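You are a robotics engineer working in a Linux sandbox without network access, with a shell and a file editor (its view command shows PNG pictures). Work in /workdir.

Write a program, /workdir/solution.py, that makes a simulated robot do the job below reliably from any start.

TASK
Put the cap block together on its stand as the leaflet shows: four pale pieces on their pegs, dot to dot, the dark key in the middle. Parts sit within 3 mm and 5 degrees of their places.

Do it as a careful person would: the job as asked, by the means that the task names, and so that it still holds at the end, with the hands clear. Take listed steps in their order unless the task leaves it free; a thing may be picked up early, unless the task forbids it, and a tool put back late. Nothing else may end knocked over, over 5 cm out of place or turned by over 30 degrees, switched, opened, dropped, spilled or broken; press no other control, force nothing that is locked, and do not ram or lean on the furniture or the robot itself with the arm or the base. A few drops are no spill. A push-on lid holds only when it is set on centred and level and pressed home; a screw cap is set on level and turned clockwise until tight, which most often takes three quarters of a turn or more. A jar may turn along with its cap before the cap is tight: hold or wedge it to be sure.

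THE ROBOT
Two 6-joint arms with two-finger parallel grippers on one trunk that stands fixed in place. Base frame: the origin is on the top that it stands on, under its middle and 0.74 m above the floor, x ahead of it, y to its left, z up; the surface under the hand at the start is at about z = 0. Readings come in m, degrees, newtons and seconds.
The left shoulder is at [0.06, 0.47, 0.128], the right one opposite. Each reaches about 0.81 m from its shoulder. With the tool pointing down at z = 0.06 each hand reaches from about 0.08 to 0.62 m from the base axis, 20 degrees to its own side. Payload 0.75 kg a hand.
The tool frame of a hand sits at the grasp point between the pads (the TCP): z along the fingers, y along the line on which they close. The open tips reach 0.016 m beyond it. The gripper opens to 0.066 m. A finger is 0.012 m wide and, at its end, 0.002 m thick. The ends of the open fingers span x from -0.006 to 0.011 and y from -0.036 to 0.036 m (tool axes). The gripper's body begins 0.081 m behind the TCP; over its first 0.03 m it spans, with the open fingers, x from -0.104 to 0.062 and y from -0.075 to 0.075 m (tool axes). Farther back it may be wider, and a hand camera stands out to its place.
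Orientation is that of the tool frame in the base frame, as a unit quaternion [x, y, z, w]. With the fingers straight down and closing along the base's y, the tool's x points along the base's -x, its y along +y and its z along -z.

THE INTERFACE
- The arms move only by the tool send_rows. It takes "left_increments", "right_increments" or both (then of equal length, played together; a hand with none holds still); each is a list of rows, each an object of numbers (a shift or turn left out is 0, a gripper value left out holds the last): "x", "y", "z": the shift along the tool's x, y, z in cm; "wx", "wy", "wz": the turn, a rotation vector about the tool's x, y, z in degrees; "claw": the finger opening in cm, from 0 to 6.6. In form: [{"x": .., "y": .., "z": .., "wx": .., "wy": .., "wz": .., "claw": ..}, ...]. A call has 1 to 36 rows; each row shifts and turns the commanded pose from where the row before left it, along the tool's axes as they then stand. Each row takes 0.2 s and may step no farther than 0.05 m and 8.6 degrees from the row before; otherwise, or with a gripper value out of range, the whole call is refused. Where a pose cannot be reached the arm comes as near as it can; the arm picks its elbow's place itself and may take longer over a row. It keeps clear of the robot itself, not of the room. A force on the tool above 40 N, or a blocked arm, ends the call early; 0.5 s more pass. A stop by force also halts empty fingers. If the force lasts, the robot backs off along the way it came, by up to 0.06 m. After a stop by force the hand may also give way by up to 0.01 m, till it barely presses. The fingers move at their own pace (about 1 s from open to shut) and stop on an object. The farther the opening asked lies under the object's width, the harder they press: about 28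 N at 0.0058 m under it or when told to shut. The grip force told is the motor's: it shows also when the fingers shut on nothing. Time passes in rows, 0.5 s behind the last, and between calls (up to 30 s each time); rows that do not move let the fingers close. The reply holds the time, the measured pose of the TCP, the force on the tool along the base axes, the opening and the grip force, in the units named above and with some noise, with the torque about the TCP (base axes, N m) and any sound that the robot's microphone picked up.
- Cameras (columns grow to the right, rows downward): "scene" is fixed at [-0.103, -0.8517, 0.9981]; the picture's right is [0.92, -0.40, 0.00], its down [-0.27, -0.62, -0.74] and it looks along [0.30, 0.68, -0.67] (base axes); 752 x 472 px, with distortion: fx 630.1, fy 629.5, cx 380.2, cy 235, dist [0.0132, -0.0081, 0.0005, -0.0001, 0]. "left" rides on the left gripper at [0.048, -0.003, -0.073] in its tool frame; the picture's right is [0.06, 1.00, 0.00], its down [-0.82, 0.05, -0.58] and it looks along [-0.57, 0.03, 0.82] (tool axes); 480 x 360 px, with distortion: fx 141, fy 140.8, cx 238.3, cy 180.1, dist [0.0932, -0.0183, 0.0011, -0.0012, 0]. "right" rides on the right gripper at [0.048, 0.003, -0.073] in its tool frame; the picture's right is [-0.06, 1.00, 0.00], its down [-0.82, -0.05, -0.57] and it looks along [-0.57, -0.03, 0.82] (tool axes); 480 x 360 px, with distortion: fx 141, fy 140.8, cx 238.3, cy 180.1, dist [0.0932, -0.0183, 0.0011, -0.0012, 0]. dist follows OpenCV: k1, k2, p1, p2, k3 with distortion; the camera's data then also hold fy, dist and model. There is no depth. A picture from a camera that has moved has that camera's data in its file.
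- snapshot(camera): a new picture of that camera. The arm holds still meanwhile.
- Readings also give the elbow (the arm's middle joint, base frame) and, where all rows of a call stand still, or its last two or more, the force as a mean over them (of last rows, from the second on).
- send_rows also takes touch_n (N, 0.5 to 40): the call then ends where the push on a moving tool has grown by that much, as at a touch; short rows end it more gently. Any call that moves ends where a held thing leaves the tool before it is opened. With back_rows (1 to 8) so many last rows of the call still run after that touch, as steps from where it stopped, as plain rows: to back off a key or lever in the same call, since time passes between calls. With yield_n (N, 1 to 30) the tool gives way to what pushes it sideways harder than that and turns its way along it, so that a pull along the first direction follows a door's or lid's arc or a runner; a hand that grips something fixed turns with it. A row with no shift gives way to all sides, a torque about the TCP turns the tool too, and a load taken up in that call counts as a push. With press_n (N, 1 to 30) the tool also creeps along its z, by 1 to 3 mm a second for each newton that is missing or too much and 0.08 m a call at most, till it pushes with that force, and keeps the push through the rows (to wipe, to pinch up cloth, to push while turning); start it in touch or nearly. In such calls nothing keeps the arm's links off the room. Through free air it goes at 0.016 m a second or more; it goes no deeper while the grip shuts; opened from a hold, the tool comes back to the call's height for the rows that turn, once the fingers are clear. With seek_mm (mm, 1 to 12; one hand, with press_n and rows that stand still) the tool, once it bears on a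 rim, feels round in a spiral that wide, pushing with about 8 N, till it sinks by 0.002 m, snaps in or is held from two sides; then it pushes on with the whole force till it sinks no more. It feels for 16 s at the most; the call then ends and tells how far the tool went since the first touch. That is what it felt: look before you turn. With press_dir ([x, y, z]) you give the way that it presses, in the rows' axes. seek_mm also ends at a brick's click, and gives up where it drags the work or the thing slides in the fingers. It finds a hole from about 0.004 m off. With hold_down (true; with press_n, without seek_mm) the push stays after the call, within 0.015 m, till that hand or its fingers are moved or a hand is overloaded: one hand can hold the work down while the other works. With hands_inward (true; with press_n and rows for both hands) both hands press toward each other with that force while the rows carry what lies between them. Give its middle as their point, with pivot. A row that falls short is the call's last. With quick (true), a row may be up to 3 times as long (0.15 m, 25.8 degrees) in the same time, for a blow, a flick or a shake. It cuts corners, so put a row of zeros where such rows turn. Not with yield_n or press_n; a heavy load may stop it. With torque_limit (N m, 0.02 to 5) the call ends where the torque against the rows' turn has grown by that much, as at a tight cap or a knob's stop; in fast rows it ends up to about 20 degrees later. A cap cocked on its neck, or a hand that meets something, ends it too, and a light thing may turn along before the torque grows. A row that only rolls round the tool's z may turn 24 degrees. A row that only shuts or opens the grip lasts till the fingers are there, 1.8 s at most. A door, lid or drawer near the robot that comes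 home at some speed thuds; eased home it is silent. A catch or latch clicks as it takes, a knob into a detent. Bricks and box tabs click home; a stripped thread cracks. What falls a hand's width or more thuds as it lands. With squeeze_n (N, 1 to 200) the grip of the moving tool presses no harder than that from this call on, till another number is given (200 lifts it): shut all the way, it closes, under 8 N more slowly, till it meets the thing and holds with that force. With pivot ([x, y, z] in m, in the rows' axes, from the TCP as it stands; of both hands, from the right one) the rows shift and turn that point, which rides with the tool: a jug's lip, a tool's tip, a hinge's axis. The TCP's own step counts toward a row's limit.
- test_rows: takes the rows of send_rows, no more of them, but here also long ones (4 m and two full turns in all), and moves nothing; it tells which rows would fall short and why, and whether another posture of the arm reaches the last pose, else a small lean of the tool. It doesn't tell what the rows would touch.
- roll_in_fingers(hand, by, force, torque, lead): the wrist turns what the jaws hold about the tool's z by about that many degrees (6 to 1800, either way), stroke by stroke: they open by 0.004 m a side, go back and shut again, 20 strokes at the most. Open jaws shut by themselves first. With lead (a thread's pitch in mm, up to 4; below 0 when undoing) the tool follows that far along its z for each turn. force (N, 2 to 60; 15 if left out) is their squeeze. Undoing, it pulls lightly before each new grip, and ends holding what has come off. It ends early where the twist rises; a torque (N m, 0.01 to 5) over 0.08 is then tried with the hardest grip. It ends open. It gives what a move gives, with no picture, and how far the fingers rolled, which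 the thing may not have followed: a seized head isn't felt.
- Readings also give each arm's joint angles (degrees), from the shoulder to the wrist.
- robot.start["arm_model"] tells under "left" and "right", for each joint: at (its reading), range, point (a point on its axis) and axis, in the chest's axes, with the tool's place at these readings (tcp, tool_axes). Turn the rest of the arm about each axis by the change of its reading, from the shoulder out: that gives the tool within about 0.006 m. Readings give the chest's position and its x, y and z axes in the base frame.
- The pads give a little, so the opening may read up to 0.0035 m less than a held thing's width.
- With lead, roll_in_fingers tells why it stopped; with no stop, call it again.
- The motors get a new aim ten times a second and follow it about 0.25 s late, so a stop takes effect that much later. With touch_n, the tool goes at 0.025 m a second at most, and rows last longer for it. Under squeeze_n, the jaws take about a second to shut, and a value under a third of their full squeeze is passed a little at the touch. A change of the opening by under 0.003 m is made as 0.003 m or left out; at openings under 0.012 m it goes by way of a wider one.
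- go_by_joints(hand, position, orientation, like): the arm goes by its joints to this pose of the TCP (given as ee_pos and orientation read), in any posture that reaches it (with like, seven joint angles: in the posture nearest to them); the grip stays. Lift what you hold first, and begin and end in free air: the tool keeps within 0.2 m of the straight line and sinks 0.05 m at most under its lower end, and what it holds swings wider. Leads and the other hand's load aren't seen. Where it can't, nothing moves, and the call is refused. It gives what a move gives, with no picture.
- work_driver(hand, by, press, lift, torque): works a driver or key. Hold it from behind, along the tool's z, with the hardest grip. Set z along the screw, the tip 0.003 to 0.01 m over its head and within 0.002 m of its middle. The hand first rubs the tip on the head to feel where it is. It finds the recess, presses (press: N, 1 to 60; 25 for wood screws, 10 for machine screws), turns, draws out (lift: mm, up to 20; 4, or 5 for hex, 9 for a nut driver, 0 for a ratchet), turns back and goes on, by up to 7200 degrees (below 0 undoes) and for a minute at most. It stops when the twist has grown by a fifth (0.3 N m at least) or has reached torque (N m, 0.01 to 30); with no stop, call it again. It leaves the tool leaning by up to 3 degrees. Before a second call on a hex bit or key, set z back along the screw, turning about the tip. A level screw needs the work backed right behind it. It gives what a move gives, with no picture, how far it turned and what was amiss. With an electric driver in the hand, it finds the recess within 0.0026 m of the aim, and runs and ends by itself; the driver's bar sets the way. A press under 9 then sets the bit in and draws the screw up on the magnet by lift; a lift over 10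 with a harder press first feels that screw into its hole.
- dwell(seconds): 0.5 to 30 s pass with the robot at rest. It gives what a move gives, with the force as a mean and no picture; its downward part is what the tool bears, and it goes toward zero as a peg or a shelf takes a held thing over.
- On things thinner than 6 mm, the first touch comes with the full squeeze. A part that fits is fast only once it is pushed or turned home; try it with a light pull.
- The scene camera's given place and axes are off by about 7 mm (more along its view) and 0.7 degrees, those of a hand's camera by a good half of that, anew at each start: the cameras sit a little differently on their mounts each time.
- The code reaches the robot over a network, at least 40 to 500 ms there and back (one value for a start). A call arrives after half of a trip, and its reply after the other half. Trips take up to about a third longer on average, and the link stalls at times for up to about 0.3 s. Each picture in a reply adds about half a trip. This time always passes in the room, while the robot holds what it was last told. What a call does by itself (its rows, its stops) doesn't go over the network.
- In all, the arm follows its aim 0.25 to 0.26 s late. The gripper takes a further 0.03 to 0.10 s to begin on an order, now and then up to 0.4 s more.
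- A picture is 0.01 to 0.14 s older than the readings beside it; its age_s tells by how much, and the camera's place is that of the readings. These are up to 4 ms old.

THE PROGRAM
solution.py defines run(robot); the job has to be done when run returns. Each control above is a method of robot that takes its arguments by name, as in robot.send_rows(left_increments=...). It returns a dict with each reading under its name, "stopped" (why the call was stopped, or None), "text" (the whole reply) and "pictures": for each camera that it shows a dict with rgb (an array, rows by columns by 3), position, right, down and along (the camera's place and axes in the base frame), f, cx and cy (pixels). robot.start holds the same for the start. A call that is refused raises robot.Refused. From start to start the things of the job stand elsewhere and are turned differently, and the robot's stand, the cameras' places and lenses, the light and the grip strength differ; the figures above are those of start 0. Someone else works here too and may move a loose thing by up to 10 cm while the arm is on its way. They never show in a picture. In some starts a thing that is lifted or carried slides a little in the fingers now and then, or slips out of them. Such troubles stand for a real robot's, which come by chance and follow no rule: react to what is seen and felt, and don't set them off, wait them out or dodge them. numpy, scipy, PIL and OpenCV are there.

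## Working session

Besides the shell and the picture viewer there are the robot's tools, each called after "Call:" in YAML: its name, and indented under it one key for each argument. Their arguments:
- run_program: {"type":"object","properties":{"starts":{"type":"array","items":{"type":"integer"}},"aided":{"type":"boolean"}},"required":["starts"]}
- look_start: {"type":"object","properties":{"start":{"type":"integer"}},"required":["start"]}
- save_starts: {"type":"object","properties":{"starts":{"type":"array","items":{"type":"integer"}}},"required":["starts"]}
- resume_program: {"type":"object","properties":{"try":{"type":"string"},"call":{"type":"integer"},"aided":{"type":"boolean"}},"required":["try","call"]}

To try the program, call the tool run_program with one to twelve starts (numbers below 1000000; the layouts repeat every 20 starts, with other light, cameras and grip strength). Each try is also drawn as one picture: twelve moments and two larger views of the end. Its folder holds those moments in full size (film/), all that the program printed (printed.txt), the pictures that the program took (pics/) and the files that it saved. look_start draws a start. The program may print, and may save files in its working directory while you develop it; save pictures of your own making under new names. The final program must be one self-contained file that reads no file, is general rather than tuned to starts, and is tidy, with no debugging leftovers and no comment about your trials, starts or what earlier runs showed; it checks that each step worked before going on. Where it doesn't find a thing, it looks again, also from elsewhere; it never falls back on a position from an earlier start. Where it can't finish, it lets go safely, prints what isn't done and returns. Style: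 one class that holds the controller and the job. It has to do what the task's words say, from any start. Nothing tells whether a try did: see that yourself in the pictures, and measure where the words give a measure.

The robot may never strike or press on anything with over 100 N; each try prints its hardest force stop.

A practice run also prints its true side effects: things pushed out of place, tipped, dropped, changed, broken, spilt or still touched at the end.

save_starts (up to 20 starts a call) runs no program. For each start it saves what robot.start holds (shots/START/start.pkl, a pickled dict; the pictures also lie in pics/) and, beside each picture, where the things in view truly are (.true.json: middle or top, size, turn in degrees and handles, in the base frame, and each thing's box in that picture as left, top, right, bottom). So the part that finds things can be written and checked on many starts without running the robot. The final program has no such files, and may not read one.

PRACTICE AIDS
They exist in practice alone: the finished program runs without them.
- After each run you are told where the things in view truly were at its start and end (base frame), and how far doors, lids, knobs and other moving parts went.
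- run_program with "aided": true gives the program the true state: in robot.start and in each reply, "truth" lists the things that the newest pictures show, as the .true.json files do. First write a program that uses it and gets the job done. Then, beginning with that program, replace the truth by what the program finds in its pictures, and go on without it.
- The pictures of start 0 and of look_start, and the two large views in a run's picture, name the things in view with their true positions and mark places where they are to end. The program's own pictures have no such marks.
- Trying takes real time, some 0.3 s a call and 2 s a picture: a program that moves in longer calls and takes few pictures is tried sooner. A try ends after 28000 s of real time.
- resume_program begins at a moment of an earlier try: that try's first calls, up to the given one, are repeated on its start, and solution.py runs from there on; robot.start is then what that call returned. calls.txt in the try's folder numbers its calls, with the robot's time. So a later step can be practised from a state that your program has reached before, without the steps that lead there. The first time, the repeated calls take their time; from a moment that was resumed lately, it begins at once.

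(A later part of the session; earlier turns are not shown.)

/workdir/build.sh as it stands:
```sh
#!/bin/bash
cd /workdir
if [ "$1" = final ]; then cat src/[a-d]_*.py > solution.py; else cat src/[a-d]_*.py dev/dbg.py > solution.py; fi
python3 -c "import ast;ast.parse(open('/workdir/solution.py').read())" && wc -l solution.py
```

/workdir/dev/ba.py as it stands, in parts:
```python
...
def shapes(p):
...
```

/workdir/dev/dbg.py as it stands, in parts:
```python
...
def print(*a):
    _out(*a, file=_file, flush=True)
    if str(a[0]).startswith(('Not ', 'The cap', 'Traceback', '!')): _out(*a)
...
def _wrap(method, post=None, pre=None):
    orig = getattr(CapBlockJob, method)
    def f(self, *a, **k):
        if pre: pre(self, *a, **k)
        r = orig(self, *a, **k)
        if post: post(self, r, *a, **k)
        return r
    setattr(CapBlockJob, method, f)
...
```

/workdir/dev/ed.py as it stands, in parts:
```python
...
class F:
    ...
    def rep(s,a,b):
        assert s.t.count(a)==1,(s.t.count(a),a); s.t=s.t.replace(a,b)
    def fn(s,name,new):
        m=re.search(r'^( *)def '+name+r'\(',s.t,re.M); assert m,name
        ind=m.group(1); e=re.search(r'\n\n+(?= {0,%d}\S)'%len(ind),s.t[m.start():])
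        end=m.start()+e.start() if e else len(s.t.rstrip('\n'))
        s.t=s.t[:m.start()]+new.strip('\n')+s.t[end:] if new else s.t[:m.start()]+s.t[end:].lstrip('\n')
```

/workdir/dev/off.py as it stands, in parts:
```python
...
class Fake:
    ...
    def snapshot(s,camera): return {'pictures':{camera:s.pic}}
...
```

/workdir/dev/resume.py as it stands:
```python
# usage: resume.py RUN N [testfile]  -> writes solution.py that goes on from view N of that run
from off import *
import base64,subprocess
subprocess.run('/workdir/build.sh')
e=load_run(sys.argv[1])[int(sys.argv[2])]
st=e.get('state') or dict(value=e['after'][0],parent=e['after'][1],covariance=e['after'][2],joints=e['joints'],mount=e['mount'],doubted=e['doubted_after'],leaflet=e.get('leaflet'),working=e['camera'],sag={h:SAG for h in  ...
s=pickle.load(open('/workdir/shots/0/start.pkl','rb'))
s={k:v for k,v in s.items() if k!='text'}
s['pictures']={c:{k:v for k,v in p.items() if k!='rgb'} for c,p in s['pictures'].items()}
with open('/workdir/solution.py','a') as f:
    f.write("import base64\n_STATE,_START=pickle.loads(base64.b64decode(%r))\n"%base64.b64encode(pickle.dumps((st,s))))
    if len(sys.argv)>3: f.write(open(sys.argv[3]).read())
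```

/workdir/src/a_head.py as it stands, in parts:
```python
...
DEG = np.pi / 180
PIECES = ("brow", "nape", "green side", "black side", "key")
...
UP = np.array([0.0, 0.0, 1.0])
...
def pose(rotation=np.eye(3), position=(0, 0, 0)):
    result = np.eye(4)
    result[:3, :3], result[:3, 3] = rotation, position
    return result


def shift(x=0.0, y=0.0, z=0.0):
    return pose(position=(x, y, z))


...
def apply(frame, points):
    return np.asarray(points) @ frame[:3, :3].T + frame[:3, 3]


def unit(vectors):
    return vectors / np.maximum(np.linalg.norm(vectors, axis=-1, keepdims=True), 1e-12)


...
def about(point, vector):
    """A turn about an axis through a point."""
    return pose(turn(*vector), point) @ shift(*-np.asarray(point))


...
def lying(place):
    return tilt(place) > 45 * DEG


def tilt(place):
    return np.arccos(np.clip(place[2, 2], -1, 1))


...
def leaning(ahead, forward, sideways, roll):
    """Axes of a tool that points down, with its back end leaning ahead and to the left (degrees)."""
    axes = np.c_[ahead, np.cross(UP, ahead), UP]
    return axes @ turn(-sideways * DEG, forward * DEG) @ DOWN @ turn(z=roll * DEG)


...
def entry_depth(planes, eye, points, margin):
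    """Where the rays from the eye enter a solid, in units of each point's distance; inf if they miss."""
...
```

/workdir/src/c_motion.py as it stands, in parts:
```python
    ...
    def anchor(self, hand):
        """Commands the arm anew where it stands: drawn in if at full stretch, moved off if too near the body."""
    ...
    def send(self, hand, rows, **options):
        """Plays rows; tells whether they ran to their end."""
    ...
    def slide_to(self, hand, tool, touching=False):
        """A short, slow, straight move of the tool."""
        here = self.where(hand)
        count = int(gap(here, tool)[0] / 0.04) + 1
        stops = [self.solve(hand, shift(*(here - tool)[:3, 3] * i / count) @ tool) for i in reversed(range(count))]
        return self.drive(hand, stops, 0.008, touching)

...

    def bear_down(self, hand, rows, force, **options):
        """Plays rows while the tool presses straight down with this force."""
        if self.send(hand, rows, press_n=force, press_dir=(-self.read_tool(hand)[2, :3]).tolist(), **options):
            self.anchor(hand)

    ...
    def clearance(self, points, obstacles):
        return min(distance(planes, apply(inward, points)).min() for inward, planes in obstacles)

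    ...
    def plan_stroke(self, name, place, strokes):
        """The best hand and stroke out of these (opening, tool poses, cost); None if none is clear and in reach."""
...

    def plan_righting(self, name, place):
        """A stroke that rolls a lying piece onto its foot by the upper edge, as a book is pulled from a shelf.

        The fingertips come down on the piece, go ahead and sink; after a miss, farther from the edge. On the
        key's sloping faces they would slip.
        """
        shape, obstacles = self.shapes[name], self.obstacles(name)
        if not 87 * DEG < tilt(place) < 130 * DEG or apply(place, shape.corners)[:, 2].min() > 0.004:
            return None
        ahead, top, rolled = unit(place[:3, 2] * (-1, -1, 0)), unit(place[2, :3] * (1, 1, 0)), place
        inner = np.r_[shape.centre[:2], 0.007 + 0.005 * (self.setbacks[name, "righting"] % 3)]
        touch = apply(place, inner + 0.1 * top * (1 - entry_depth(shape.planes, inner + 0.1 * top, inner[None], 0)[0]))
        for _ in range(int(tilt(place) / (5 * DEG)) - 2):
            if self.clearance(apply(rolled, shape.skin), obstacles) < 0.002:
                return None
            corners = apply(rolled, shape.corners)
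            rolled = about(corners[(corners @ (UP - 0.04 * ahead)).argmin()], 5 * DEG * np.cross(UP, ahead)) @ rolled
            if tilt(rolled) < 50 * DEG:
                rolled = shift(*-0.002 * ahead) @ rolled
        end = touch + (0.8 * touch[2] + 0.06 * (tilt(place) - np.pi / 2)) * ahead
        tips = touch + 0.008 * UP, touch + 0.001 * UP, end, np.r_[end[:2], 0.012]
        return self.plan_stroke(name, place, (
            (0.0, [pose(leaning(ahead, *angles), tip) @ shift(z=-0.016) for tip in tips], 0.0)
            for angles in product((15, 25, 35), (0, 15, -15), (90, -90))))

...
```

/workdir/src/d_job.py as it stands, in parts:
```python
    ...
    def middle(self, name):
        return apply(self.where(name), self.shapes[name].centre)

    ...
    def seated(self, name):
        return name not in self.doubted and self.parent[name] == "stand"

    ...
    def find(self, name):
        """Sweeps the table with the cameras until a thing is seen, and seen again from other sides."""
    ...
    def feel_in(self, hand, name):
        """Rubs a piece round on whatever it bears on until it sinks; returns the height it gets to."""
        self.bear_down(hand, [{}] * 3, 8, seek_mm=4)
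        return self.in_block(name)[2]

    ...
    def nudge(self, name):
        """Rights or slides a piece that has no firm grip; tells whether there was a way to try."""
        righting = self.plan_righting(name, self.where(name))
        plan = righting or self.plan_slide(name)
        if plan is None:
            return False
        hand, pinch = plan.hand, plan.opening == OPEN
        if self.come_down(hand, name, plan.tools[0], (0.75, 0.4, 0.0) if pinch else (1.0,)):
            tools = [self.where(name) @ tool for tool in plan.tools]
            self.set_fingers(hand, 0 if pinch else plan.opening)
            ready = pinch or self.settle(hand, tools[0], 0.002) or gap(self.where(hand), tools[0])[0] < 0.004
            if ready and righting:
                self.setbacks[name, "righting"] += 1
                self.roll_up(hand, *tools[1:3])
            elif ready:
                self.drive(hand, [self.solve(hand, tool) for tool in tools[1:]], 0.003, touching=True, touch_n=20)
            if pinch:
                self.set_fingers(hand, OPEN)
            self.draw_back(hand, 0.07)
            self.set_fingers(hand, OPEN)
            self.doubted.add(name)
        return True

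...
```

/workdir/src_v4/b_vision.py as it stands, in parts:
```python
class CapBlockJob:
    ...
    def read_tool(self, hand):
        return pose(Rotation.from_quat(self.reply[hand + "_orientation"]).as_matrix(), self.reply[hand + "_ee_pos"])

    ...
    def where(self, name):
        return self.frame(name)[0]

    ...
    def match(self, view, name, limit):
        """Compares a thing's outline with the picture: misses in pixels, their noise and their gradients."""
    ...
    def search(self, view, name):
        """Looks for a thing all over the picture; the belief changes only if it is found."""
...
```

```bash
cd /workdir; for d in runs/02[0-9]_* runs/03[0-8]_*; do if grep -q "^NUDGE" $d/dbg.txt 2>/dev/null; then echo "== $d"; grep -E "^NUDGE|^PLANPUSH|FOUND|^PICK" $d/dbg.txt | awk '/^NUDGE/{p=3} p>0{print; p--}' | sed -E "s/array//g; s/ TRUTH.*//; s/  +/ /g" | cut -c1-110 | head -14; fi; done 2>/dev/null | head -230
```

```text
== runs/021_start112
NUDGE brow [233.36 215.73 43.4 ] [ 0. -0. 1.]
NUDGE key [ 405.44 -126. 43.63] [-0. -0. 1.]
NUDGE nape [ 330.48 -289.41 42.84] [0. 0. 1.]
NUDGE key [ 346.83 -101.29 43.72] [-0. -0. 1.]
NUDGE key [364.36 -57.01 21.72] [-0.99 -0.01 0.12]
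PLANPUSH key ('right', 0, ([-0.33, 0.26, -0.91]), ([292.4 , -81.89, 24.5 ]), ([331.04, -71.54, 24.5 ]))
PICK key False
== runs/021_start113
NUDGE nape [ 303.75 -218.66 42.82] [0. 0. 1.]
NUDGE nape [ 350.26 -258.72 24.81] [-0.01 1. 0. ]
NUDGE key [380.87 223.75 43.69] [0. 0. 1.]
NUDGE key [434.99 230.71 24.52] [ 0. -1. -0.]
NUDGE brow [239.26 216.66 43.43] [ 0. -0. 1.]
NUDGE brow [267.11 295.02 25.06] [-0.01 -1. -0.01]
NUDGE key [392.59 225.62 43.74] [0. 0. 1.]
NUDGE key [444. 236.32 24.43] [ 0. -1. -0.01]
NUDGE green side [290.34 -47.73 42.9 ] [-0. -0. 1.]
NUDGE green side [ 309.5 -109.55 25.43] [-0. 1. -0.]
== runs/021_start115
NUDGE brow [279.31 40.55 43.53] [-0. -0. 1.]
NUDGE green side [ 330.67 -263.44 42.91] [0. 0. 1.]
NUDGE black side [510.58 316.61 42.84] [-0. -0. 1.]
NUDGE key [454.47 95.38 43.55] [-0. 0. 1.]
NUDGE key [408.82 117.12 24.09] [ 0.02 -1. -0.01]
PLANPUSH key ('left', 0, ([ 0.02, 0.08, -1. ]), ([396.04, 69.41, 25.94]), ([406.39, 108.05, 25.94]))
NUDGE key [415.4 143.03 23.39] [ 0.03 -1. -0. ]
NUDGE key [412.65 135.6 24. ] [-0.02 -1. -0. ]
NUDGE key [412.69 128.64 23.81] [-0.04 -1. -0. ]
NUDGE nape [ 203.84 -358.67 43.06] [ 0. -0. 1.]
NUDGE nape [ 156.13 -326.58 25.33] [-0. -1. 0.01]
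NUDGE nape [ 157.47 -327.26 25.33] [-0. -1. 0.01]
NUDGE key [449.76 128.02 43.5 ] [-0. 0. 1.]
PICK key True
== runs/021_start119
NUDGE nape [ 276.82 -284.07 42.81] [0. 0. 1.]
NUDGE nape [ 315.83 -328.24 25. ] [-0.01 1. 0.01]
NUDGE black side [339.37 400.99 43.01] [0. 0. 1.]
NUDGE brow [102.48 226.52 43.45] [0. 0. 1.]
NUDGE key [328.15 113.9 43.73] [-0. -0. 1.]
PICK key False
PICK key True
NUDGE key [350.99 91.37 24. ] [-0.02 -1. 0.01]
PLANPUSH key ('left', 0, ([-0.34, -0.25, -0.91]), ([356.4 , 11.42, 24.5 ]), ([356.4 , 51.42, 24.5 ]))
NUDGE key [351.98 119.94 23.77] [-0.01 -1. -0.01]
NUDGE key [345.65 163.14 43.66] [ 0. -0. 1.]
NUDGE key [298.82 154.68 22.15] [-0.99 0.01 0.1 ]
PLANPUSH key ('left', 0.024, ([ 0.17, -0.31, -0.94]), ([230.4 , 142.01, 24.98]), ([269.04, 152.36, 24.98]))
NUDGE key [298.94 154.44 21.92] [-1. 0. 0.1]
== runs/022_start102
NUDGE black side [226.65 -48.32 42.92] [0. 0. 1.]
PLANPUSH black side None
== runs/022_start105
NUDGE black side [ 294.47 -242. 19.9 ] [-0.16 0.95 -0.29]
PLANPUSH black side ('right', 0, ([ 0.3 , 0.18, -0.94]), ([ 213.28, -168.53, 24.98]), ([ 262.77, -218.03, 24.9
 FOUND black side [ 311.59 -250.57 19.54] [-0.15 0.95 -0.28]
NUDGE black side [ 311.59 -250.57 19.54] [-0.15 0.95 -0.28]
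PLANPUSH black side ('right', 0, ([-0.34, 0.1 , -0.94]), ([ 379. , -144.74, 24.98]), ([ 359. , -179.38, 24.98]
 FOUND black side [ 297.83 -270.52 19.34] [-0.15 0.95 -0.29]
NUDGE black side [ 297.83 -270.52 19.34] [-0.15 0.95 -0.29]
PLANPUSH black side ('right', 0.024, ([ 0.09, -0. , -1. ]), ([ 184.44, -270.52, 25.94]), ([ 224.44, -270.52, 2
 FOUND black side [ 323.08 -261.26 19.25] [-0.15 0.95 -0.28]
NUDGE black side [ 323.08 -261.26 19.25] [-0.15 0.95 -0.28]
PLANPUSH black side ('right', 0.024, ([ 0.09, -0. , -1. ]), ([ 213.69, -261.26, 25.94]), ([ 253.69, -261.26, 2
 FOUND black side [ 325.04 -259.82 19.12] [-0.15 0.95 -0.28]
NUDGE black side [ 325.04 -259.82 19.12] [-0.15 0.95 -0.28]
PLANPUSH black side ('right', 0.024, ([-0.06, -0.06, -1. ]), ([ 402.39, -182.46, 25.94]), ([ 374.11, -210.75, 
== runs/022_start109
NUDGE key [407.99 80.91 21.7 ] [-0.99 0.06 0.11]
PLANPUSH key ('left', 0.024, ([-0.17, -0.39, -0.91]), ([452.65, 14.38, 24.5 ]), ([417.65, 75. , 24.5 ]))
 FOUND key [384.7 136.67 21.92] [-1. 0.01 0.08]
NUDGE key [384.7 136.67 21.92] [-1. 0.01 0.08]
PLANPUSH key ('left', 0.024, ([ 0.3 , -0.18, -0.94]), ([343.1 , 102.8 , 24.98]), ([371.38, 131.09, 24.98]))
 FOUND key [403.41 154.05 22.13] [-0.99 0.02 0.11]
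== runs/022_start110
NUDGE green side [174.55 167.64 26.22] [-0. 1. 0.01]
 FOUND green side [167.31 172.32 25.82] [-0. 1. -0.]
NUDGE green side [167.31 172.32 25.82] [-0. 1. -0.]
 FOUND green side [160.33 176.84 25.73] [-0.01 1. -0. ]
NUDGE green side [160.33 176.84 25.73] [-0.01 1. -0. ]
 FOUND green side [152.26 181.71 25.73] [ 0. 1. -0.]
NUDGE green side [152.26 181.71 25.73] [ 0. 1. -0.]
 FOUND green side [145.03 187.47 25.5 ] [-0. 1. 0.]
NUDGE green side [145.03 187.47 25.5 ] [-0. 1. 0.]
 FOUND green side [137.67 193.04 25.4 ] [-0. 1. 0.]
NUDGE green side [137.67 193.04 25.4 ] [-0. 1. 0.]
 FOUND green side [129.63 198.48 25.39] [0. 1. 0.]
NUDGE green side [129.63 198.48 25.39] [0. 1. 0.]
 FOUND green side [129.47 198.51 25.42] [0. 1. 0.]
== runs/022_start117
NUDGE key [240.98 177.57 24.02] [-0. -1. -0.]
 FOUND key [237.8 173.98 23.76] [ 0.01 -1. 0. ]
NUDGE key [237.8 173.98 23.76] [ 0.01 -1. 0. ]
 FOUND key [232.45 169.51 23.97] [ 0. -1. -0.]
NUDGE key [232.45 169.51 23.97] [ 0. -1. -0.]
 FOUND key [265.68 199.2 43.68] [-0. 0. 1.]
PICK key True
== runs/022_start118
NUDGE black side [ 402.72 -240.06 26.22] [-0. -1. -0.]
PLANPUSH black side ('right', 0, ([ 0.25, -0.24, -0.94]), ([ 454.67, -139.15, 24.98]), ([ 434.67, -173.79, 24.
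 FOUND black side [ 392.98 -258.93 26.47] [-0. -1. -0.]
NUDGE black side [ 392.98 -258.93 26.47] [-0. -1. -0.]
PLANPUSH black side ('right', 0.024, ([ 0.25, -0.24, -0.94]), ([ 446.93, -154.56, 24.98]), ([ 426.93, -189.2 ,
 FOUND black side [ 382.18 -282.01 26.35] [-0. -1. -0.]
NUDGE black side [ 382.18 -282.01 26.35] [-0. -1. -0.]
 FOUND black side [ 426.26 -274.24 42.98] [-0. 0. 1.]
PICK black side True
== runs/022_start120
NUDGE black side [181.71 74.83 27.03] [-0.01 -1. 0.01]
 FOUND black side [137.43 83.6 42.91] [-0. -0. 1.]
PICK black side True
NUDGE key [601.26 249.88 24.21] [-0.05 -1. -0.04]
 FOUND key [602.63 249.61 23.12] [-0.03 -1. 0.02]
NUDGE key [602.63 249.61 23.12] [-0.03 -1. 0.02]
 FOUND key [602.07 250.62 24.76] [-0.04 -1. -0.02]
NUDGE key [602.07 250.62 24.76] [-0.04 -1. -0.02]
 FOUND key [601.08 250.65 24.86] [-0.05 -1. -0.03]
NUDGE key [601.08 250.65 24.86] [-0.05 -1. -0.03]
 FOUND key [601.1 250.82 24.6 ] [-0.05 -1. -0.02]
NUDGE key [601.1 250.82 24.6 ] [-0.05 -1. -0.02]
 FOUND key [601.48 248.44 24.74] [ 0.01 -1. -0. ]
NUDGE key [601.48 248.44 24.74] [ 0.01 -1. -0. ]
== runs/026_start111
NUDGE nape [ 182.24 -318.04 42.83] [0. 0. 1.]
NUDGE nape [ 275.69 -347.12 42.82] [-0. 0. 1.]
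NUDGE brow [180.51 172.33 43.46] [0. 0. 1.]
NUDGE brow [231.32 154.33 43.46] [-0. 0. 1.]
NUDGE brow [203.05 204.83 24.83] [-0.02 -1. 0.02]
NUDGE black side [401.5 297.49 43.16] [ 0. -0. 1.]
== runs/026_start114
NUDGE nape [ 193.37 -170.74 42.96] [-0. 0. 1.]
NUDGE brow [240.39 153.08 43.43] [-0. 0. 1.]
NUDGE brow [261.39 229.95 24.64] [-0.02 -1. 0.02]
NUDGE black side [340.12 393.05 43.01] [ 0. -0. 1.]
NUDGE green side [387.22 -94.46 43.04] [ 0. -0. 1.]
NUDGE key [417.03 202.74 43.74] [0. 0. 1.]
NUDGE key [401.36 263.58 24. ] [ 0. -1. 0.02]
NUDGE key [409.59 231.44 43.64] [0. 0. 1.]
NUDGE key [395.39 285.44 24.01] [ 0.01 -1. -0.01]
PICK key True
NUDGE nape [ 242.93 -209.12 43.03] [-0. 0. 1.]
NUDGE nape [ 172.22 -191.59 24.79] [-0.01 -1. -0.01]
== runs/026_start115
NUDGE brow [279.06 46.46 43.54] [0. 0. 1.]
NUDGE nape [ 204.67 -353.39 42.88] [-0. -0. 1.]
NUDGE nape [ 246.71 -386.77 24.55] [-0.01 1. -0. ]
NUDGE brow [233.73 105.3 43.4 ] [ 0. -0. 1.]
NUDGE brow [191. 166.59 24.61] [ 0.01 -1. 0.02]
NUDGE black side [511.16 323.16 42.97] [ 0. -0. 1.]
NUDGE key [456.09 101.94 43.52] [-0. 0. 1.]
NUDGE key [404.78 126.98 23.45] [-0. -1. -0.01]
PLANPUSH key ('left', 0.024, ([ 0. , 0.09, -1. ]), ([404.78, 65.59, 25.94]), ([404.78, 105.59, 25.94]))
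NUDGE key [405.7 142.64 23.74] [-0.02 -1. -0.01]
NUDGE nape [ 215.91 -361.14 42.87] [-0. -0. 1.]
NUDGE nape [ 169.83 -327.39 25.11] [-0.01 -1. -0. ]
NUDGE nape [ 174.06 -334.79 25.19] [-0. -1. 0.]
NUDGE nape [ 178.07 -341.16 24.96] [-0. -1. 0.03]
== runs/026_start121
NUDGE brow [394.38 190.14 43.31] [-0. 0. 1.]
NUDGE brow [431.06 144.32 24.18] [-0. 1. -0.01]
NUDGE nape [ 292.05 -311.71 42.93] [0. 0. 1.]
NUDGE nape [ 388.53 -329.73 24.77] [-0.01 1. -0. ]
NUDGE nape [ 348.75 -334.53 42.8 ] [-0. 0. 1.]
NUDGE nape [ 285.98 -345.95 24.88] [-0.01 -1. 0.01]
NUDGE black side [280.16 399.4 43.05] [0. 0. 1.]
NUDGE green side [ 422.09 -192.16 42.85] [ 0. -0. 1.]
NUDGE brow [400.97 175.42 43.45] [-0. 0. 1.]
NUDGE brow [442.19 131.43 24.08] [-0. 1. -0.02]
== runs/027_start200
NUDGE key [506.2 245.36 42.99] [-0.15 0. -0.99]
PLANPUSH key ('left', 0.024, ([-0.09, -0.34, -0.94]), ([551.57, 250.82, 84.98]), ([371.57, 250.82, 84.98]))
PICK key True
== runs/027_start202
NUDGE green side [388.32 0.57 27.6 ] [-0.01 1. 0.02]
PLANPUSH green side ('left', 0, ([ 0.31, -0.17, -0.94]), ([408.24, 96.03, 24.98]), ([382.36, -0.56, 24.98]))
NUDGE green side [361.64 -63.68 27.37] [-0. 1. 0.01]
PICK green side True
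PICK black side True
== runs/027_start206
NUDGE black side [312.63 -0.83 42.97] [-0. 0. 1.]
PLANPUSH black side ('left', 0.066, ([ 0.01, -0.13, -0.99]), ([311.85, 39.54, 49.99]), ([351.85, 39.54, 49.99]
PICK brow True
== runs/028_start210
NUDGE brow [258.51 272.43 24.56] [-0.02 -1. 0. ]
PICK brow True
PICK nape True
== runs/028_start218
NUDGE nape [ 336.51 -304.76 24.68] [-0. 1. 0.]
PLANPUSH nape ('right', 0.024, ([-0.09, -0. , -1. ]), ([ 393.9 , -304.76, 25.94]), ([ 353.9 , -304.76, 25.94])
NUDGE nape [ 316.94 -303.34 25.14] [-0.01 1. 0.02]
PLANPUSH nape ('right', 0.024, ([-0.09, 0. , -1. ]), ([ 374.34, -303.34, 25.94]), ([ 334.34, -303.34, 25.94]))
NUDGE nape [ 298.81 -300.51 24.62] [-0.01 1. -0. ]
PLANPUSH nape ('right', 0.024, ([-0.08, -0.02, -1. ]), ([ 350.38, -286.69, 25.94]), ([ 311.74, -297.04, 25.94]
NUDGE nape [ 275.1 -306.27 24.52] [-0.01 1. -0. ]
PLANPUSH nape ('right', 0.024, ([-0.08, 0.02, -1. ]), ([ 330.54, -321.12, 25.94]), ([ 291.9 , -310.77, 25.94])
NUDGE nape [ 256.42 -298.74 24.91] [-0.01 1. 0.02]
PLANPUSH nape ('right', 0.024, ([-0.08, 0.02, -1. ]), ([ 307.99, -312.56, 25.94]), ([ 269.36, -302.21, 25.94])
NUDGE nape [ 237.1 -290.51 25.09] [-0.01 1. 0.02]
PLANPUSH nape ('right', 0.024, ([-0.08, 0.02, -1. ]), ([ 288.68, -304.33, 25.94]), ([ 250.04, -293.98, 25.94])
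NUDGE nape [ 215.61 -282.54 25.18] [-0.01 1. 0.02]
PLANPUSH nape ('right', 0.024, ([-0.06, 0.06, -1. ]), ([ 256.2 , -323.12, 25.94]), ([ 227.91, -294.84, 25.94])
== runs/029_start102
NUDGE key [375.3 191.39 20.85] [-0.99 0.01 0.1 ]
PLANPUSH key ('left', 0.024, ([ 0.1 , -0.34, -0.94]), ([422.24, 224.8 , 24.98]), ([387.6 , 204.8 , 24.98]))
 FOUND key [360.19 177.22 22.25] [-0.99 -0.02 0.11]
NUDGE key [360.19 177.22 22.25] [-0.99 -0.02 0.11]
PLANPUSH key ('left', 0.024, ([-0.04, 0.08, -1. ]), ([394.89, 117.12, 25.94]), ([374.89, 151.76, 25.94]))
 FOUND key [345.58 195.13 22.22] [-1. -0.01 0.1 ]
NUDGE key [345.58 195.13 22.22] [-1. -0.01 0.1 ]
PLANPUSH key ('left', 0.024, ([-0.04, 0.08, -1. ]), ([382.28, 131.57, 25.94]), ([362.28, 166.21, 25.94]))
 FOUND key [334.07 209. 22.14] [-0.99 -0. 0.1 ]
NUDGE key [334.07 209. 22.14] [-0.99 -0. 0.1 ]
PLANPUSH key ('left', 0.024, ([-0. , -0.26, -0.97]), ([334.07, 129.14, 25.45]), ([334.07, 169.14, 25.45]))
 FOUND key [329.88 233.3 21.95] [-1. -0. 0.09]
NUDGE key [329.88 233.3 21.95] [-1. -0. 0.09]
PLANPUSH key ('left', 0.024, ([-0.02, 0.08, -1. ]), ([348.88, 162.41, 25.94]), ([338.53, 201.05, 25.94]))
== runs/029_start107
NUDGE key [447.53 41.58 41.5 ] [-0.05 -0.04 -1. ]
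PLANPUSH key ('right', 0.024, ([ 0.12, 0.46, -0.88]), ([465.57, -0.38, 84.09]), ([395.57, 120.86, 84.09]))
 FOUND key [441.53 132.13 24.22] [-0. -1. 0.]
NUDGE key [441.53 132.13 24.22] [-0. -1. 0.]
 FOUND key [433.24 169.22 43.68] [-0. -0. 1.]
PICK key True
== runs/029_start108
NUDGE black side [303.38 158.82 20.68] [-0.16 0.95 -0.28]
 FOUND black side [345.32 160.62 43.02] [-0. -0. 1.]
PICK black side True
== runs/029_start110
NUDGE black side [ 190.52 -167.46 19.98] [-0.15 0.95 -0.27]
PLANPUSH black side ('right', 0.024, ([-0.09, -0. , -1. ]), ([ 271.91, -167.46, 25.94]), ([ 231.91, -167.46, 2
```

```bash
cd /workdir; for d in runs/02[6-9]_* runs/03[0-7]_*; do grep -E "^NUDGE|^PLANPUSH|  found |^PICK" $d/dbg.txt 2>/dev/null | python3 -c "
import sys,re
L=sys.stdin.read().split('\n'); out=[]
for i,l in enumerate(L):
    m=re.match(r'NUDGE ([a-z ]+) \[(.*?)\] \[(.*?)\]',l)
    if m and not L[i+1].startswith('PLANPUSH'):
        up=[float(x) for x in m[3].split()]
        if up[2]>0.5: continue
        nx=next((x for x in L[i+1:] if x.startswith('  found '+m[1]) or x.startswith('NUDGE')),'')
        u=re.search(r'up \[(.*?)\]',nx)
        out.append(m[1]+(' flat' if abs(up[2])<0.1 else ' round')+':'+('?' if not u else 'OK' if float(u[1].split()[2])>0.9 else 'no'))
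if out: print('$d', out)
"; done
```

```text
runs/026_start111 ['brow flat:OK']
runs/026_start114 ['brow flat:OK', 'key flat:no', 'key flat:OK', 'nape flat:OK']
runs/026_start115 ['nape flat:OK', 'brow flat:OK', 'key flat:OK', 'nape flat:no', 'nape flat:no', 'nape flat:no', 'nape flat:no', 'nape flat:OK', 'key flat:OK']
runs/026_start121 ['brow flat:OK', 'nape flat:OK', 'nape flat:OK', 'brow flat:OK']
runs/027_start202 ['green side flat:OK']
runs/028_start210 ['brow flat:OK']
runs/028_start218 ['nape flat:OK']
runs/029_start107 ['key flat:OK']
runs/029_start108 ['black side round:OK']
runs/029_start110 ['black side round:OK']
runs/031_start2254 ['key flat:no', 'key flat:no', 'key flat:no']
runs/031_start2338 ['key flat:OK']
runs/032_start104 ['green side round:no', 'green side round:no', 'green side round:no', 'green side round:no', 'green side round:no', 'green side round:no', 'green side round:no', 'green side round:OK', 'black side round:OK']
runs/032_start106 ['nape flat:no', 'key flat:OK']
runs/032_start113 ['brow flat:OK']
runs/032_start115 ['brow flat:OK']
runs/032_start119 ['green side flat:OK']
runs/032_start2338 ['nape flat:OK']
runs/034_start114 ['brow flat:no', 'brow flat:OK']
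runs/035_start111 ['key flat:OK']
runs/037_start105 ['black side round:OK']
runs/037_start106 ['key flat:no', 'key flat:no', 'key flat:no', 'key flat:no', 'key flat:OK']
runs/037_start116 ['green side round:OK']
runs/037_start118 ['black side flat:no', 'black side flat:no', 'black side flat:no', 'black side flat:no', 'black side flat:no', 'black side flat:no', 'black side flat:no', 'black side flat:no', 'black side flat:no', 'black side flat:no', 'black side flat:no', 'black side flat:no', 'black side flat:no', 'black side flat:no', 'black side flat:no', 'black side flat:no', 'black side flat:no', 'black side flat:no']
runs/037_start121 ['brow flat:OK', 'key flat:OK']
```

```bash
cd /workdir/dev; export OMP_NUM_THREADS=1; cat > x5.py <<'EOF'

from PIL import Image
def _test(job):
    name = 'black side'
    def roll_up(hand, start, end):
        job.slide_to(hand, start, touching=True)
        ahead = unit((end - start)[:3, 3]); s0 = apply(start, (0, 0, .016))
        step = 100 * (end - start)[:3, 3] @ job.read_tool(hand)[:3, :3] / 22
        row = dict(zip("xyz", step.tolist()))
        print('! tool z', start[:3, 2], 'y', start[:3, 1], 'ahead', ahead)
        for k, rows in enumerate([[{}] * 4] + [[row] * 4] * 6 + [[{}] * 10]):
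            job.send(hand, rows, press_n=10, press_dir=(-job.read_tool(hand)[2, :3]).tolist(), hold_down=True)
            t = apply(job.where(hand), (0, 0, .016))
            r = job.robot.snapshot(camera='scene')
            tr = [x for x in r.get('truth', []) if 'side' in x['name'] and x['centre'][1] < -0.1]
            print('! ', k, 'ahead', round((t - s0) @ ahead * 1000, 1), 'z', round(t[2] * 1000, 1), job.reply[hand + '_wrist_force'], [x['centre'] for x in tr])
            job.robot.snapshot(camera=hand)
        job.anchor(hand)
    job.roll_up = roll_up
    job.nudge(name); job.find(name)
    print('! result', (job.middle(name) * 1000).round(), job.where(name)[2, :3])
EOF
python3 resume.py 037_start118 218 x5.py
```

```text
1666 solution.py
```

Call:
resume_program:
  try: "037_start118"
  call: 218
  aided: true

```text
start 118: the program ran to its end; ended at 529 s after 40 calls; force stops 1, the hardest at 51 N; side effects: none; picture: runs/040_start118/film.png
truly, at the start (base frame, m): brow piece middle [0.112, 0.155, 0.044], turned -95.0 degrees; nape piece middle [0.29, -0.322, 0.043], turned -22.0 degrees; side piece middle [0.285, -0.222, 0.043], turned 82.0 degrees; side piece middle [0.337, 0.29, 0.043], turned -79.0 degrees; block key middle [0.402, 0.071, 0.044], turned 39.0 degrees; cap block leaflet middle [0.569, -0.021, 0.133], turned -93.0 degrees
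truly, at the end (base frame, m): brow piece middle [0.178, -0.03, 0.094], turned -90.0 degrees; nape piece middle [0.293, -0.03, 0.093], turned -90.0 degrees; side piece middle [0.235, 0.022, 0.093], turned -90.0 degrees; side piece middle [0.19, -0.2, 0.027], turned -123.0 degrees; block key middle [0.402, 0.071, 0.044], turned 39.0 degrees; cap block leaflet middle [0.569, -0.021, 0.133], turned -93.0 degrees
! tool z [ 0.19  0.18 -0.97] y [-0.71 -0.65 -0.26] ahead [-0.74 -0.68 -0.02]
!  0 ahead -2.0 z 53.9 [-0.1, 0.2, 9.9] [[0.199, -0.193, 0.027]]
!  1 ahead 1.0 z 54.3 [2.4, 3.8, 11.5] [[0.198, -0.194, 0.029]]
!  2 ahead 8.4 z 54.4 [2.6, 1.7, 13.4] [[0.195, -0.197, 0.034]]
!  3 ahead 18.9 z 53.5 [0.4, 1.6, 9.8] [[0.189, -0.201, 0.041]]
!  4 ahead 29.8 z 49.7 [-1.0, -0.6, 10.0] [[0.182, -0.208, 0.046]]
!  5 ahead 40.6 z 43.1 [0.4, 4.1, -0.2] [[0.192, -0.198, 0.028]]
!  6 ahead 47.9 z 26.5 [0.0, 0.7, 2.1] [[0.19, -0.2, 0.027]]
!  7 ahead 44.6 z 2.3 [-0.6, 0.4, -0.6] [[0.19, -0.2, 0.027]]
! result [ 186. -192.   26.] [ 0. -1.  0.]
cpu 6
```

```bash
cd /workdir; ls runs/040_start118/pics | tail -24; grep -n "STOP" runs/040_start118/dbg.txt; python3 - <<'EOF'
import glob
from PIL import Image
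sc=sorted(glob.glob('/workdir/runs/040_start118/pics/*scene.png'))[-8:]
W=Image.new('RGB',(4*400,2*360))
for i,f in enumerate(sc):
    W.paste(Image.open(f).crop((370,290,570,470)).resize((400,360),Image.LANCZOS),((i%4)*400,(i//4)*360))
W.save('/workdir/v/m.png')
EOF
```

```text
275_right.json
275_right.png
277_scene.json
277_scene.png
278_right.json
278_right.png
280_scene.json
280_scene.png
281_right.json
281_right.png
283_scene.json
283_scene.png
284_right.json
284_right.png
287_scene.json
287_scene.png
288_right.json
288_right.png
293_right.json
293_right.png
295_right.json
295_right.png
297_right.json
297_right.png
17:  STOP stopped in row 10 (right hand): the force on the tool passed its limit at 51 N (the readings are from after th
```

View /workdir/v/m.png

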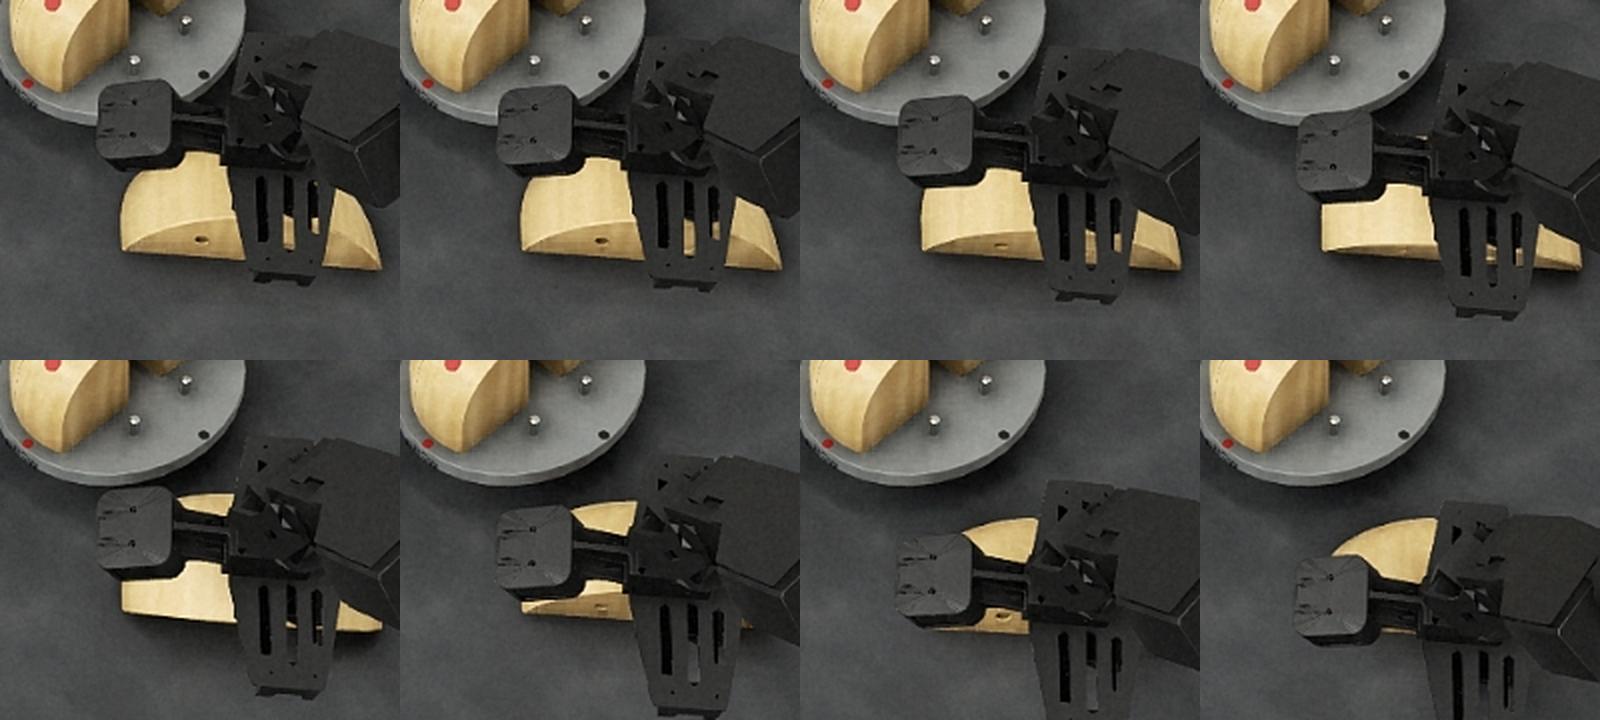

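```bash
cd /workdir/src; cat ../dev/topple.py; PYTHONPATH=../dev python3 - <<'EOF'
from ed import F
with F('c_motion.py') as f:
    f.fn('plan_righting', '''    def plan_righting(self, name, place):
        """A stroke that rolls a lying piece onto its foot by the upper edge, as a book is pulled from a shelf.

        The fingertips come down on the piece and follow its arc; toward the end its foot may skid back.
        """
        shape, obstacles = self.shapes[name], self.obstacles(name)
        if not 87 * DEG < tilt(place) < 130 * DEG or apply(place, shape.corners)[:, 2].min() > 0.004:
            return None
        ahead, top = unit(place[:3, 2] * (-1, -1, 0)), unit(place[2, :3] * (1, 1, 0))
        inner = np.r_[shape.centre[:2], 0.007 + 0.004 * (self.setbacks[name, "righting"] % 3)]
        touch = inner + 0.1 * top * (1 - entry_depth(shape.planes, inner + 0.1 * top, inner[None], 0)[0])
        rolled, tips = place, [apply(place, touch) + 0.008 * UP]
        for angle in np.arange(tilt(place), 12 * DEG, -5 * DEG):
            skid = 0.023 * max(50 * DEG - angle, 0) * ahead
            if self.clearance(apply(rolled, shape.skin) - skid, obstacles) < 0.002:
                return None
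            tips.append(apply(rolled, touch))
            corners = apply(rolled, shape.corners)
            rolled = about(corners[(corners @ (UP - 0.04 * ahead)).argmin()], 5 * DEG * np.cross(UP, ahead)) @ rolled
        return self.plan_stroke(name, place, (
            (0.0, [pose(leaning(ahead, *angles), tip) @ shift(z=-0.016) for tip in tips], 0.0)
            for angles in product((15, 25, 35), (0, 15, -15), (90, -90))))
''')
    f.fn('bear_down', '''    def bear_down(self, hand, rows, force, **options):
        """Plays rows while the tool presses straight down with this force."""
        return self.send(hand, rows, press_n=force, press_dir=(-self.read_tool(hand)[2, :3]).tolist(), **options)
''')
with F('d_job.py') as f:
    f.rep('''        self.bear_down(hand, [{}] * 3, 8, seek_mm=4)
''', '''        if self.bear_down(hand, [{}] * 3, 8, seek_mm=4):
            self.anchor(hand)
''')
    f.fn('roll_up', '''    def roll_up(self, hand, tools):
        """Bears down on a lying piece and draws it along its arc, until it falls away from under the fingertips."""
        self.slide_to(hand, tools[0], touching=True)
        for start, end in zip(tools[:1] * 2 + tools, tools[:1] + tools):
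            step = 50 * (end - start)[:3, 3] @ self.read_tool(hand)[:3, :3]
            if not self.bear_down(hand, [dict(zip("xyz", step.tolist()))] * 2, 10, hold_down=True):
                return
            tool = self.where(hand)
            if tool[2, 3] < end[2, 3] - 0.008 or apply(tool, (0, 0, 0.016))[2] < 0.02:
                break
        self.anchor(hand)
''')
    f.rep("self.roll_up(hand, *tools[1:3])", "self.roll_up(hand, tools[1:])")
EOF
cd ../dev; cat >> dbg.py <<'EOF'
def _bear(self, r, hand, rows, force, **k):
    if 'hold_down' in k: print('    roll tip', (apply(self.where(hand), (0, 0, .016)) * 1000).round(), np.array(self.reply[hand + '_wrist_force']).round())
_wrap('bear_down', _bear)
EOF
cat > x6.py <<'EOF'

def _test(job):
    for k in range(4):
        name = next((n for n in PIECES if not job.seated(n) and lying(job.where(n))), None)
        if name is None: break
        job.setbacks[name, "righting"] = 0
        job.nudge(name); job.find(name)
        print('! result', name, (job.middle(name) * 1000).round(), job.where(name)[2, :3])
EOF
export OMP_NUM_THREADS=1; python3 resume.py 037_start118 218 x6.py
for r in 032_start104 037_start106 031_start2254 034_start114; do echo $r; grep -n -B6 "^NUDGE" ../runs/$r/dbg.txt | grep -E "see|NUDGE" | cut -c1-90 | awk '/NUDGE/{print prev; print} {prev=$0}' | head -24; done
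```

```text
# ---- practice only: knock pieces over, then stand them up again ----
def _test(job):
    seed = int(abs(job.robot.start['pictures']['scene']['position'][0]) * 1e6); rng = np.random.default_rng(seed)
    job.survey()
    def findall():
        for _ in range(8):
            miss = [n for n in PIECES if n in job.doubted or n not in job.value]
            if not miss: return
            job.find(miss[0])
    for name in rng.permutation(['key', 'key', 'brow', 'nape', 'brow', 'nape', 'green side', 'black side']).tolist():
        findall(); shape, place = job.shapes[name], job.where(name)
        if not resting(place): continue
        dirs = [(0, 1, 0), (0, -1, 0)]; plan = None
        for d in rng.permutation(dirs):
            ahead = place[:3, :3] @ d; skin = apply(place, shape.skin)
            if min(job.clearance(skin + ahead * s, job.obstacles(name)) for s in (0.03, 0.06, 0.09)) < 0.005 or remoteness(job.middle(name) + 0.07 * ahead) > 1.15: continue
            strokes = []
            for o, tool, c in job.pushes(name, ahead):
                tool = shift(z=0.06) @ tool; strokes.append((o, [shift(*ahead * s) @ tool for s in np.arange(0, 0.1, 0.015)], c))
            plan = job.plan_stroke(name, place, strokes)
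            if plan: break
        if not plan: continue
        job.plan_slide = lambda n: plan; job.nudge(name); del job.plan_slide
        findall(); print('! TOPPLED', name, d, (job.middle(name) * 1000).round(), job.where(name)[2, :3])
        for k in range(6):
            if resting(job.where(name)): break
            kind = 'grip' if job.options(name, job.where(name)) else 'right' if job.plan_righting(name, job.where(name)) else 'slide'
            ok = job.carry(name, aside=True) or job.nudge(name); findall()
            print('!    ', kind, ok, (job.middle(name) * 1000).round(), job.where(name)[2, :3])
            if not ok: break
1673 solution.py
032_start104
313- #184 see left {'st': '31/54', 'br': '51/65', 'gr': '114/114', 'bl': '46/47'} ['bl', '
316:NUDGE green side [234.   223.63  20.03] [-0.05 -0.9  -0.42]
341- #199 see left {'st': '23/37', 'br': '18/23', 'gr': '125/125', 'ke': '34/38'} ['br', '
344:NUDGE green side [255.46 221.12  19.64] [-0.05 -0.9  -0.43]
376- #217 see left {'st': '21/36', 'br': '26/27', 'gr': '128/128', 'ke': '34/42'} ['br', '
379:NUDGE green side [260.56 221.69  19.6 ] [-0.05 -0.9  -0.44]
406- #232 see left {'st': '22/35', 'br': '44/54', 'gr': '115/115', 'ke': '39/43'} ['br', '
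409:NUDGE green side [283.64 224.82  19.13] [-0.05 -0.9  -0.44]
436- #248 see left {'st': '32/47', 'br': '69/77', 'na': '7/13', 'gr': '113/113', 'bl': '28
439:NUDGE green side [311.36 235.58  19.42] [-0.05 -0.9  -0.44]
468- #263 see left {'st': '38/55', 'br': '74/81', 'na': '13/21', 'gr': '108/108', 'bl': '2
471:NUDGE green side [329.32 227.6   19.25] [-0.05 -0.9  -0.44]
503- #279 see left {'st': '40/52', 'br': '73/79', 'na': '13/23', 'gr': '103/103', 'bl': '3
506:NUDGE green side [322.11 250.45  19.12] [-0.05 -0.9  -0.44]
534- #296 see left {'st': '35/52', 'br': '69/79', 'na': '16/24', 'gr': '104/104', 'bl': '4
537:NUDGE green side [324.46 253.01  19.15] [-0.05 -0.9  -0.44]
565- #314 see left {'st': '38/54', 'br': '69/79', 'na': '17/24', 'gr': '104/104', 'bl': '4
568:NUDGE green side [324.52 252.85  19.06] [-0.05 -0.9  -0.44]
595- #331 see left {'st': '37/51', 'br': '72/79', 'na': '15/21', 'gr': '109/109', 'bl': '4
598:NUDGE green side [322.15 252.19  19.1 ] [-0.05 -0.9  -0.44]
627- #348 see left {'st': '37/51', 'br': '71/79', 'na': '13/20', 'gr': '110/110', 'bl': '4
630:NUDGE green side [318.48 250.64  19.06] [-0.05 -0.9  -0.44]
656- #365 see left {'st': '35/51', 'br': '71/79', 'na': '14/21', 'gr': '110/110', 'bl': '4
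659:NUDGE green side [318.97 251.33  19.06] [-0.05 -0.9  -0.44]
037_start106
51- #28 see right {'st': '99/107', 'br': '28/31', 'bl': '17/29', 'ke': '21/29'} ['bl', 'br
53:NUDGE black side [310.7   -0.91  42.99] [-0.  0.  1.]
100- #57 see left {'st': '19/45', 'br': '2/97', 'bl': '8/9', 'ke': '42/61'} ['br', 'ke']  
104:NUDGE brow [186.88  83.66  67.07] [-0.08  1.    0.05]
480- #283 see right {'ke': '76/76'} ['ke']  
483:NUDGE key [ 245.95 -322.67   23.53] [ 0.01 -1.   -0.01]
504- #300 see right {'ke': '69/77'} ['ke']  
507:NUDGE key [ 249.38 -336.61   24.68] [ 0.01 -1.   -0.03]
527- #317 see right {'ke': '67/76'} ['ke']  
530:NUDGE key [ 251.8  -346.49   24.51] [ 0.01 -1.   -0.02]
550- #334 see right {'ke': '71/77'} ['ke']  
553:NUDGE key [ 254.16 -358.76   24.45] [ 0.01 -1.   -0.01]
574- #351 see right {'ke': '69/77'} ['ke']  
577:NUDGE key [ 256.23 -368.85   24.78] [ 0.01 -1.   -0.03]
031_start2254
391- #254 see left {'st': '3/34', 'br': '13/13', 'gr': '51/54', 'bl': '16/16', 'ke': '68/7
393:NUDGE key [400.18 166.38  24.18] [-0.03 -1.   -0.02]
417- #270 see left {'st': '9/36', 'br': '23/26', 'gr': '50/55', 'bl': '15/15', 'ke': '71/7
419:NUDGE key [396.7  167.15  24.38] [ 0.02 -1.   -0.  ]
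436- #279 see left {'st': '7/38', 'br': '13/13', 'gr': '55/56', 'bl': '15/15', 'ke': '73/7
438:NUDGE key [396.71 167.38  24.38] [ 0.01 -1.   -0.01]
034_start114
21- #10 see right {'st': '72/101', 'br': '88/88', 'gr': '51/55'} ['br', 'gr', 'st']  
23:NUDGE brow [343.88 -11.38  86.15] [0.   0.95 0.3 ]
53- #33 see right {'st': '34/56', 'gr': '125/126', 'bl': '12/14'} ['gr', 'st']  
56:NUDGE brow [343.49 -11.82  85.83] [0.   0.95 0.3 ]
80- #47 see right {'st': '102/110', 'br': '96/98', 'na': '32/33', 'bl': '55/59', 'ke': '43
82:NUDGE brow [343.38 -11.88  86.29] [0.   0.95 0.3 ]
106- #60 see right {'st': '107/111', 'br': '96/98', 'na': '33/34', 'bl': '56/59', 'ke': '4
108:NUDGE brow [343.37 -11.98  86.39] [0.   0.95 0.31]
132- #73 see right {'st': '102/112', 'br': '97/97', 'na': '34/35', 'bl': '55/58', 'ke': '4
134:NUDGE brow [343.4  -12.13  86.26] [0.   0.95 0.3 ]
180- #105 see right {'br': '80/81', 'na': '100/101'} ['br', 'na']  
182:NUDGE brow [ 303.93 -222.19   23.78] [-0.04 -1.   -0.04]
210- #124 see right {'st': '47/52', 'br': '89/89', 'ke': '19/20'} ['br', 'ke', 'st']  
212:NUDGE brow [ 311.61 -242.17   24.71] [ 0. -1. -0.]
238- #142 see right {'st': '49/56', 'br': '89/89', 'na': '2/2', 'ke': '21/24'} ['br', 'ke'
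240:NUDGE brow [ 302.86 -244.83   24.56] [-0.   -1.   -0.01]
```

Call:
resume_program:
  try: "037_start118"
  call: 218
  aided: true

```text
start 118: the program ran to its end; ended at 525 s after 28 calls; force stops 0; side effects: none; picture: runs/041_start118/film.png
truly, at the start (base frame, m): brow piece middle [0.112, 0.155, 0.044], turned -95.0 degrees; nape piece middle [0.29, -0.322, 0.043], turned -22.0 degrees; side piece middle [0.285, -0.222, 0.043], turned 82.0 degrees; side piece middle [0.337, 0.29, 0.043], turned -79.0 degrees; block key middle [0.402, 0.071, 0.044], turned 39.0 degrees; cap block leaflet middle [0.569, -0.021, 0.133], turned -93.0 degrees
truly, at the end (base frame, m): brow piece middle [0.178, -0.03, 0.094], turned -90.0 degrees; nape piece middle [0.293, -0.03, 0.093], turned -90.0 degrees; side piece middle [0.235, 0.022, 0.093], turned -90.0 degrees; side piece middle [0.158, -0.23, 0.043], turned -137.0 degrees; block key middle [0.402, 0.071, 0.044], turned 39.0 degrees; cap block leaflet middle [0.569, -0.021, 0.133], turned -93.0 degrees
! result black side [ 155. -222.   43.] [ 0. -0.  1.]
cpu 3
```

```bash
cd /workdir/dev; export OMP_NUM_THREADS=1; grep -E "roll tip|drive|STOP" ../runs/041_start118/dbg.txt | cut -c1-150 | head -24; python3 resume.py 032_start104 184 x6.py
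```

```text
  #1 t490 drive r   at [ 160.98 -216.48   96.96] miss [-0.2  -0.69  0.46] [-0.16 -0.22  0.19] F[0. 0. 2.]  
  #5 t494 drive r   at [ 164.49 -211.96   76.95] miss [-0.83  0.57  0.45] [-0.14  0.14 -0.2 ] F[0. 1. 1.]  
  #6 t495 drive r T at [ 164.94 -211.99   69.54] miss [-0.37  0.53  1.05] [ 0.15 -0.07 -0.03] F[-1. -1.  6.]  
    roll tip [ 169. -208.   54.] [-2. -2. 12.]
    roll tip [ 169. -208.   54.] [-2. -2. 11.]
    roll tip [ 168. -209.   54.] [2. 4. 7.]
    roll tip [ 166. -211.   54.] [ 2.  4. 13.]
    roll tip [ 163. -214.   55.] [ 4.  2. 12.]
    roll tip [ 159. -217.   54.] [ 2.  0. 15.]
    roll tip [ 155. -221.   53.] [ 1.  1. 13.]
    roll tip [ 150. -226.   52.] [ 0.  1. 10.]
    roll tip [ 145. -230.   49.] [-3. -2. 13.]
    roll tip [ 141. -233.   47.] [-3. -2.  9.]
    roll tip [ 138. -238.   41.] [-2.  1.  3.]
    roll tip [ 137. -240.   35.] [-0.  0.  4.]
    roll tip [ 135. -243.   23.] [-1.  1.  2.]
  #21 t511 drive r   at [ 117.36 -258.84  107.46] miss [-0.67 -1.53  1.39] [0.44 0.26 0.46] F[ 0.  1. -3.]  
  #23 t518 drive r   at [ 209.7  -155.63  243.29] miss [ 1.96  2.51 -3.71] [-0.33  0.09 -0.14] F[-3. -4. -3.]  
  #25 t521 drive r   at [ 153.62 -222.93  223.84] miss [-0.9   0.2   1.39] [ 0.44 -0.03 -0.37] F[1. 2. 2.]  
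  #27 t525 drive r   at [ 226.05 -287.06  156.24] miss [ 0.73 -1.44 -3.  ] [-0.24  0.07 -0.04] F[0. 0. 2.]  
1673 solution.py
```

Call:
resume_program:
  try: "032_start104"
  call: 184
  aided: true

```text
start 104: the program ran to its end; ended at 542 s after 44 calls; force stops 0; side effects: none; picture: runs/042_start104/film.png
truly, at the start (base frame, m): brow piece middle [0.297, 0.176, 0.044], turned -94.0 degrees; nape piece middle [0.314, -0.259, 0.043], turned -25.0 degrees; side piece middle [0.202, -0.12, 0.043], turned 69.0 degrees; side piece middle [0.393, 0.345, 0.043], turned 56.0 degrees; block key middle [0.453, 0.228, 0.044], turned -88.0 degrees; cap block leaflet middle [0.515, -0.077, 0.133], turned -94.0 degrees
truly, at the end (base frame, m): brow piece middle [0.227, 0.02, 0.094], turned -90.0 degrees; nape piece middle [0.343, 0.02, 0.093], turned -90.0 degrees; side piece middle [0.236, 0.201, 0.043], turned -121.0 degrees; side piece middle [0.393, 0.345, 0.043], turned 56.0 degrees; block key middle [0.453, 0.228, 0.044], turned -88.0 degrees
! result green side [251. 243.  20.] [-0.05 -0.9  -0.43]
! result green side [231. 202.  43.] [-0. -0.  1.]
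cpu 9
```

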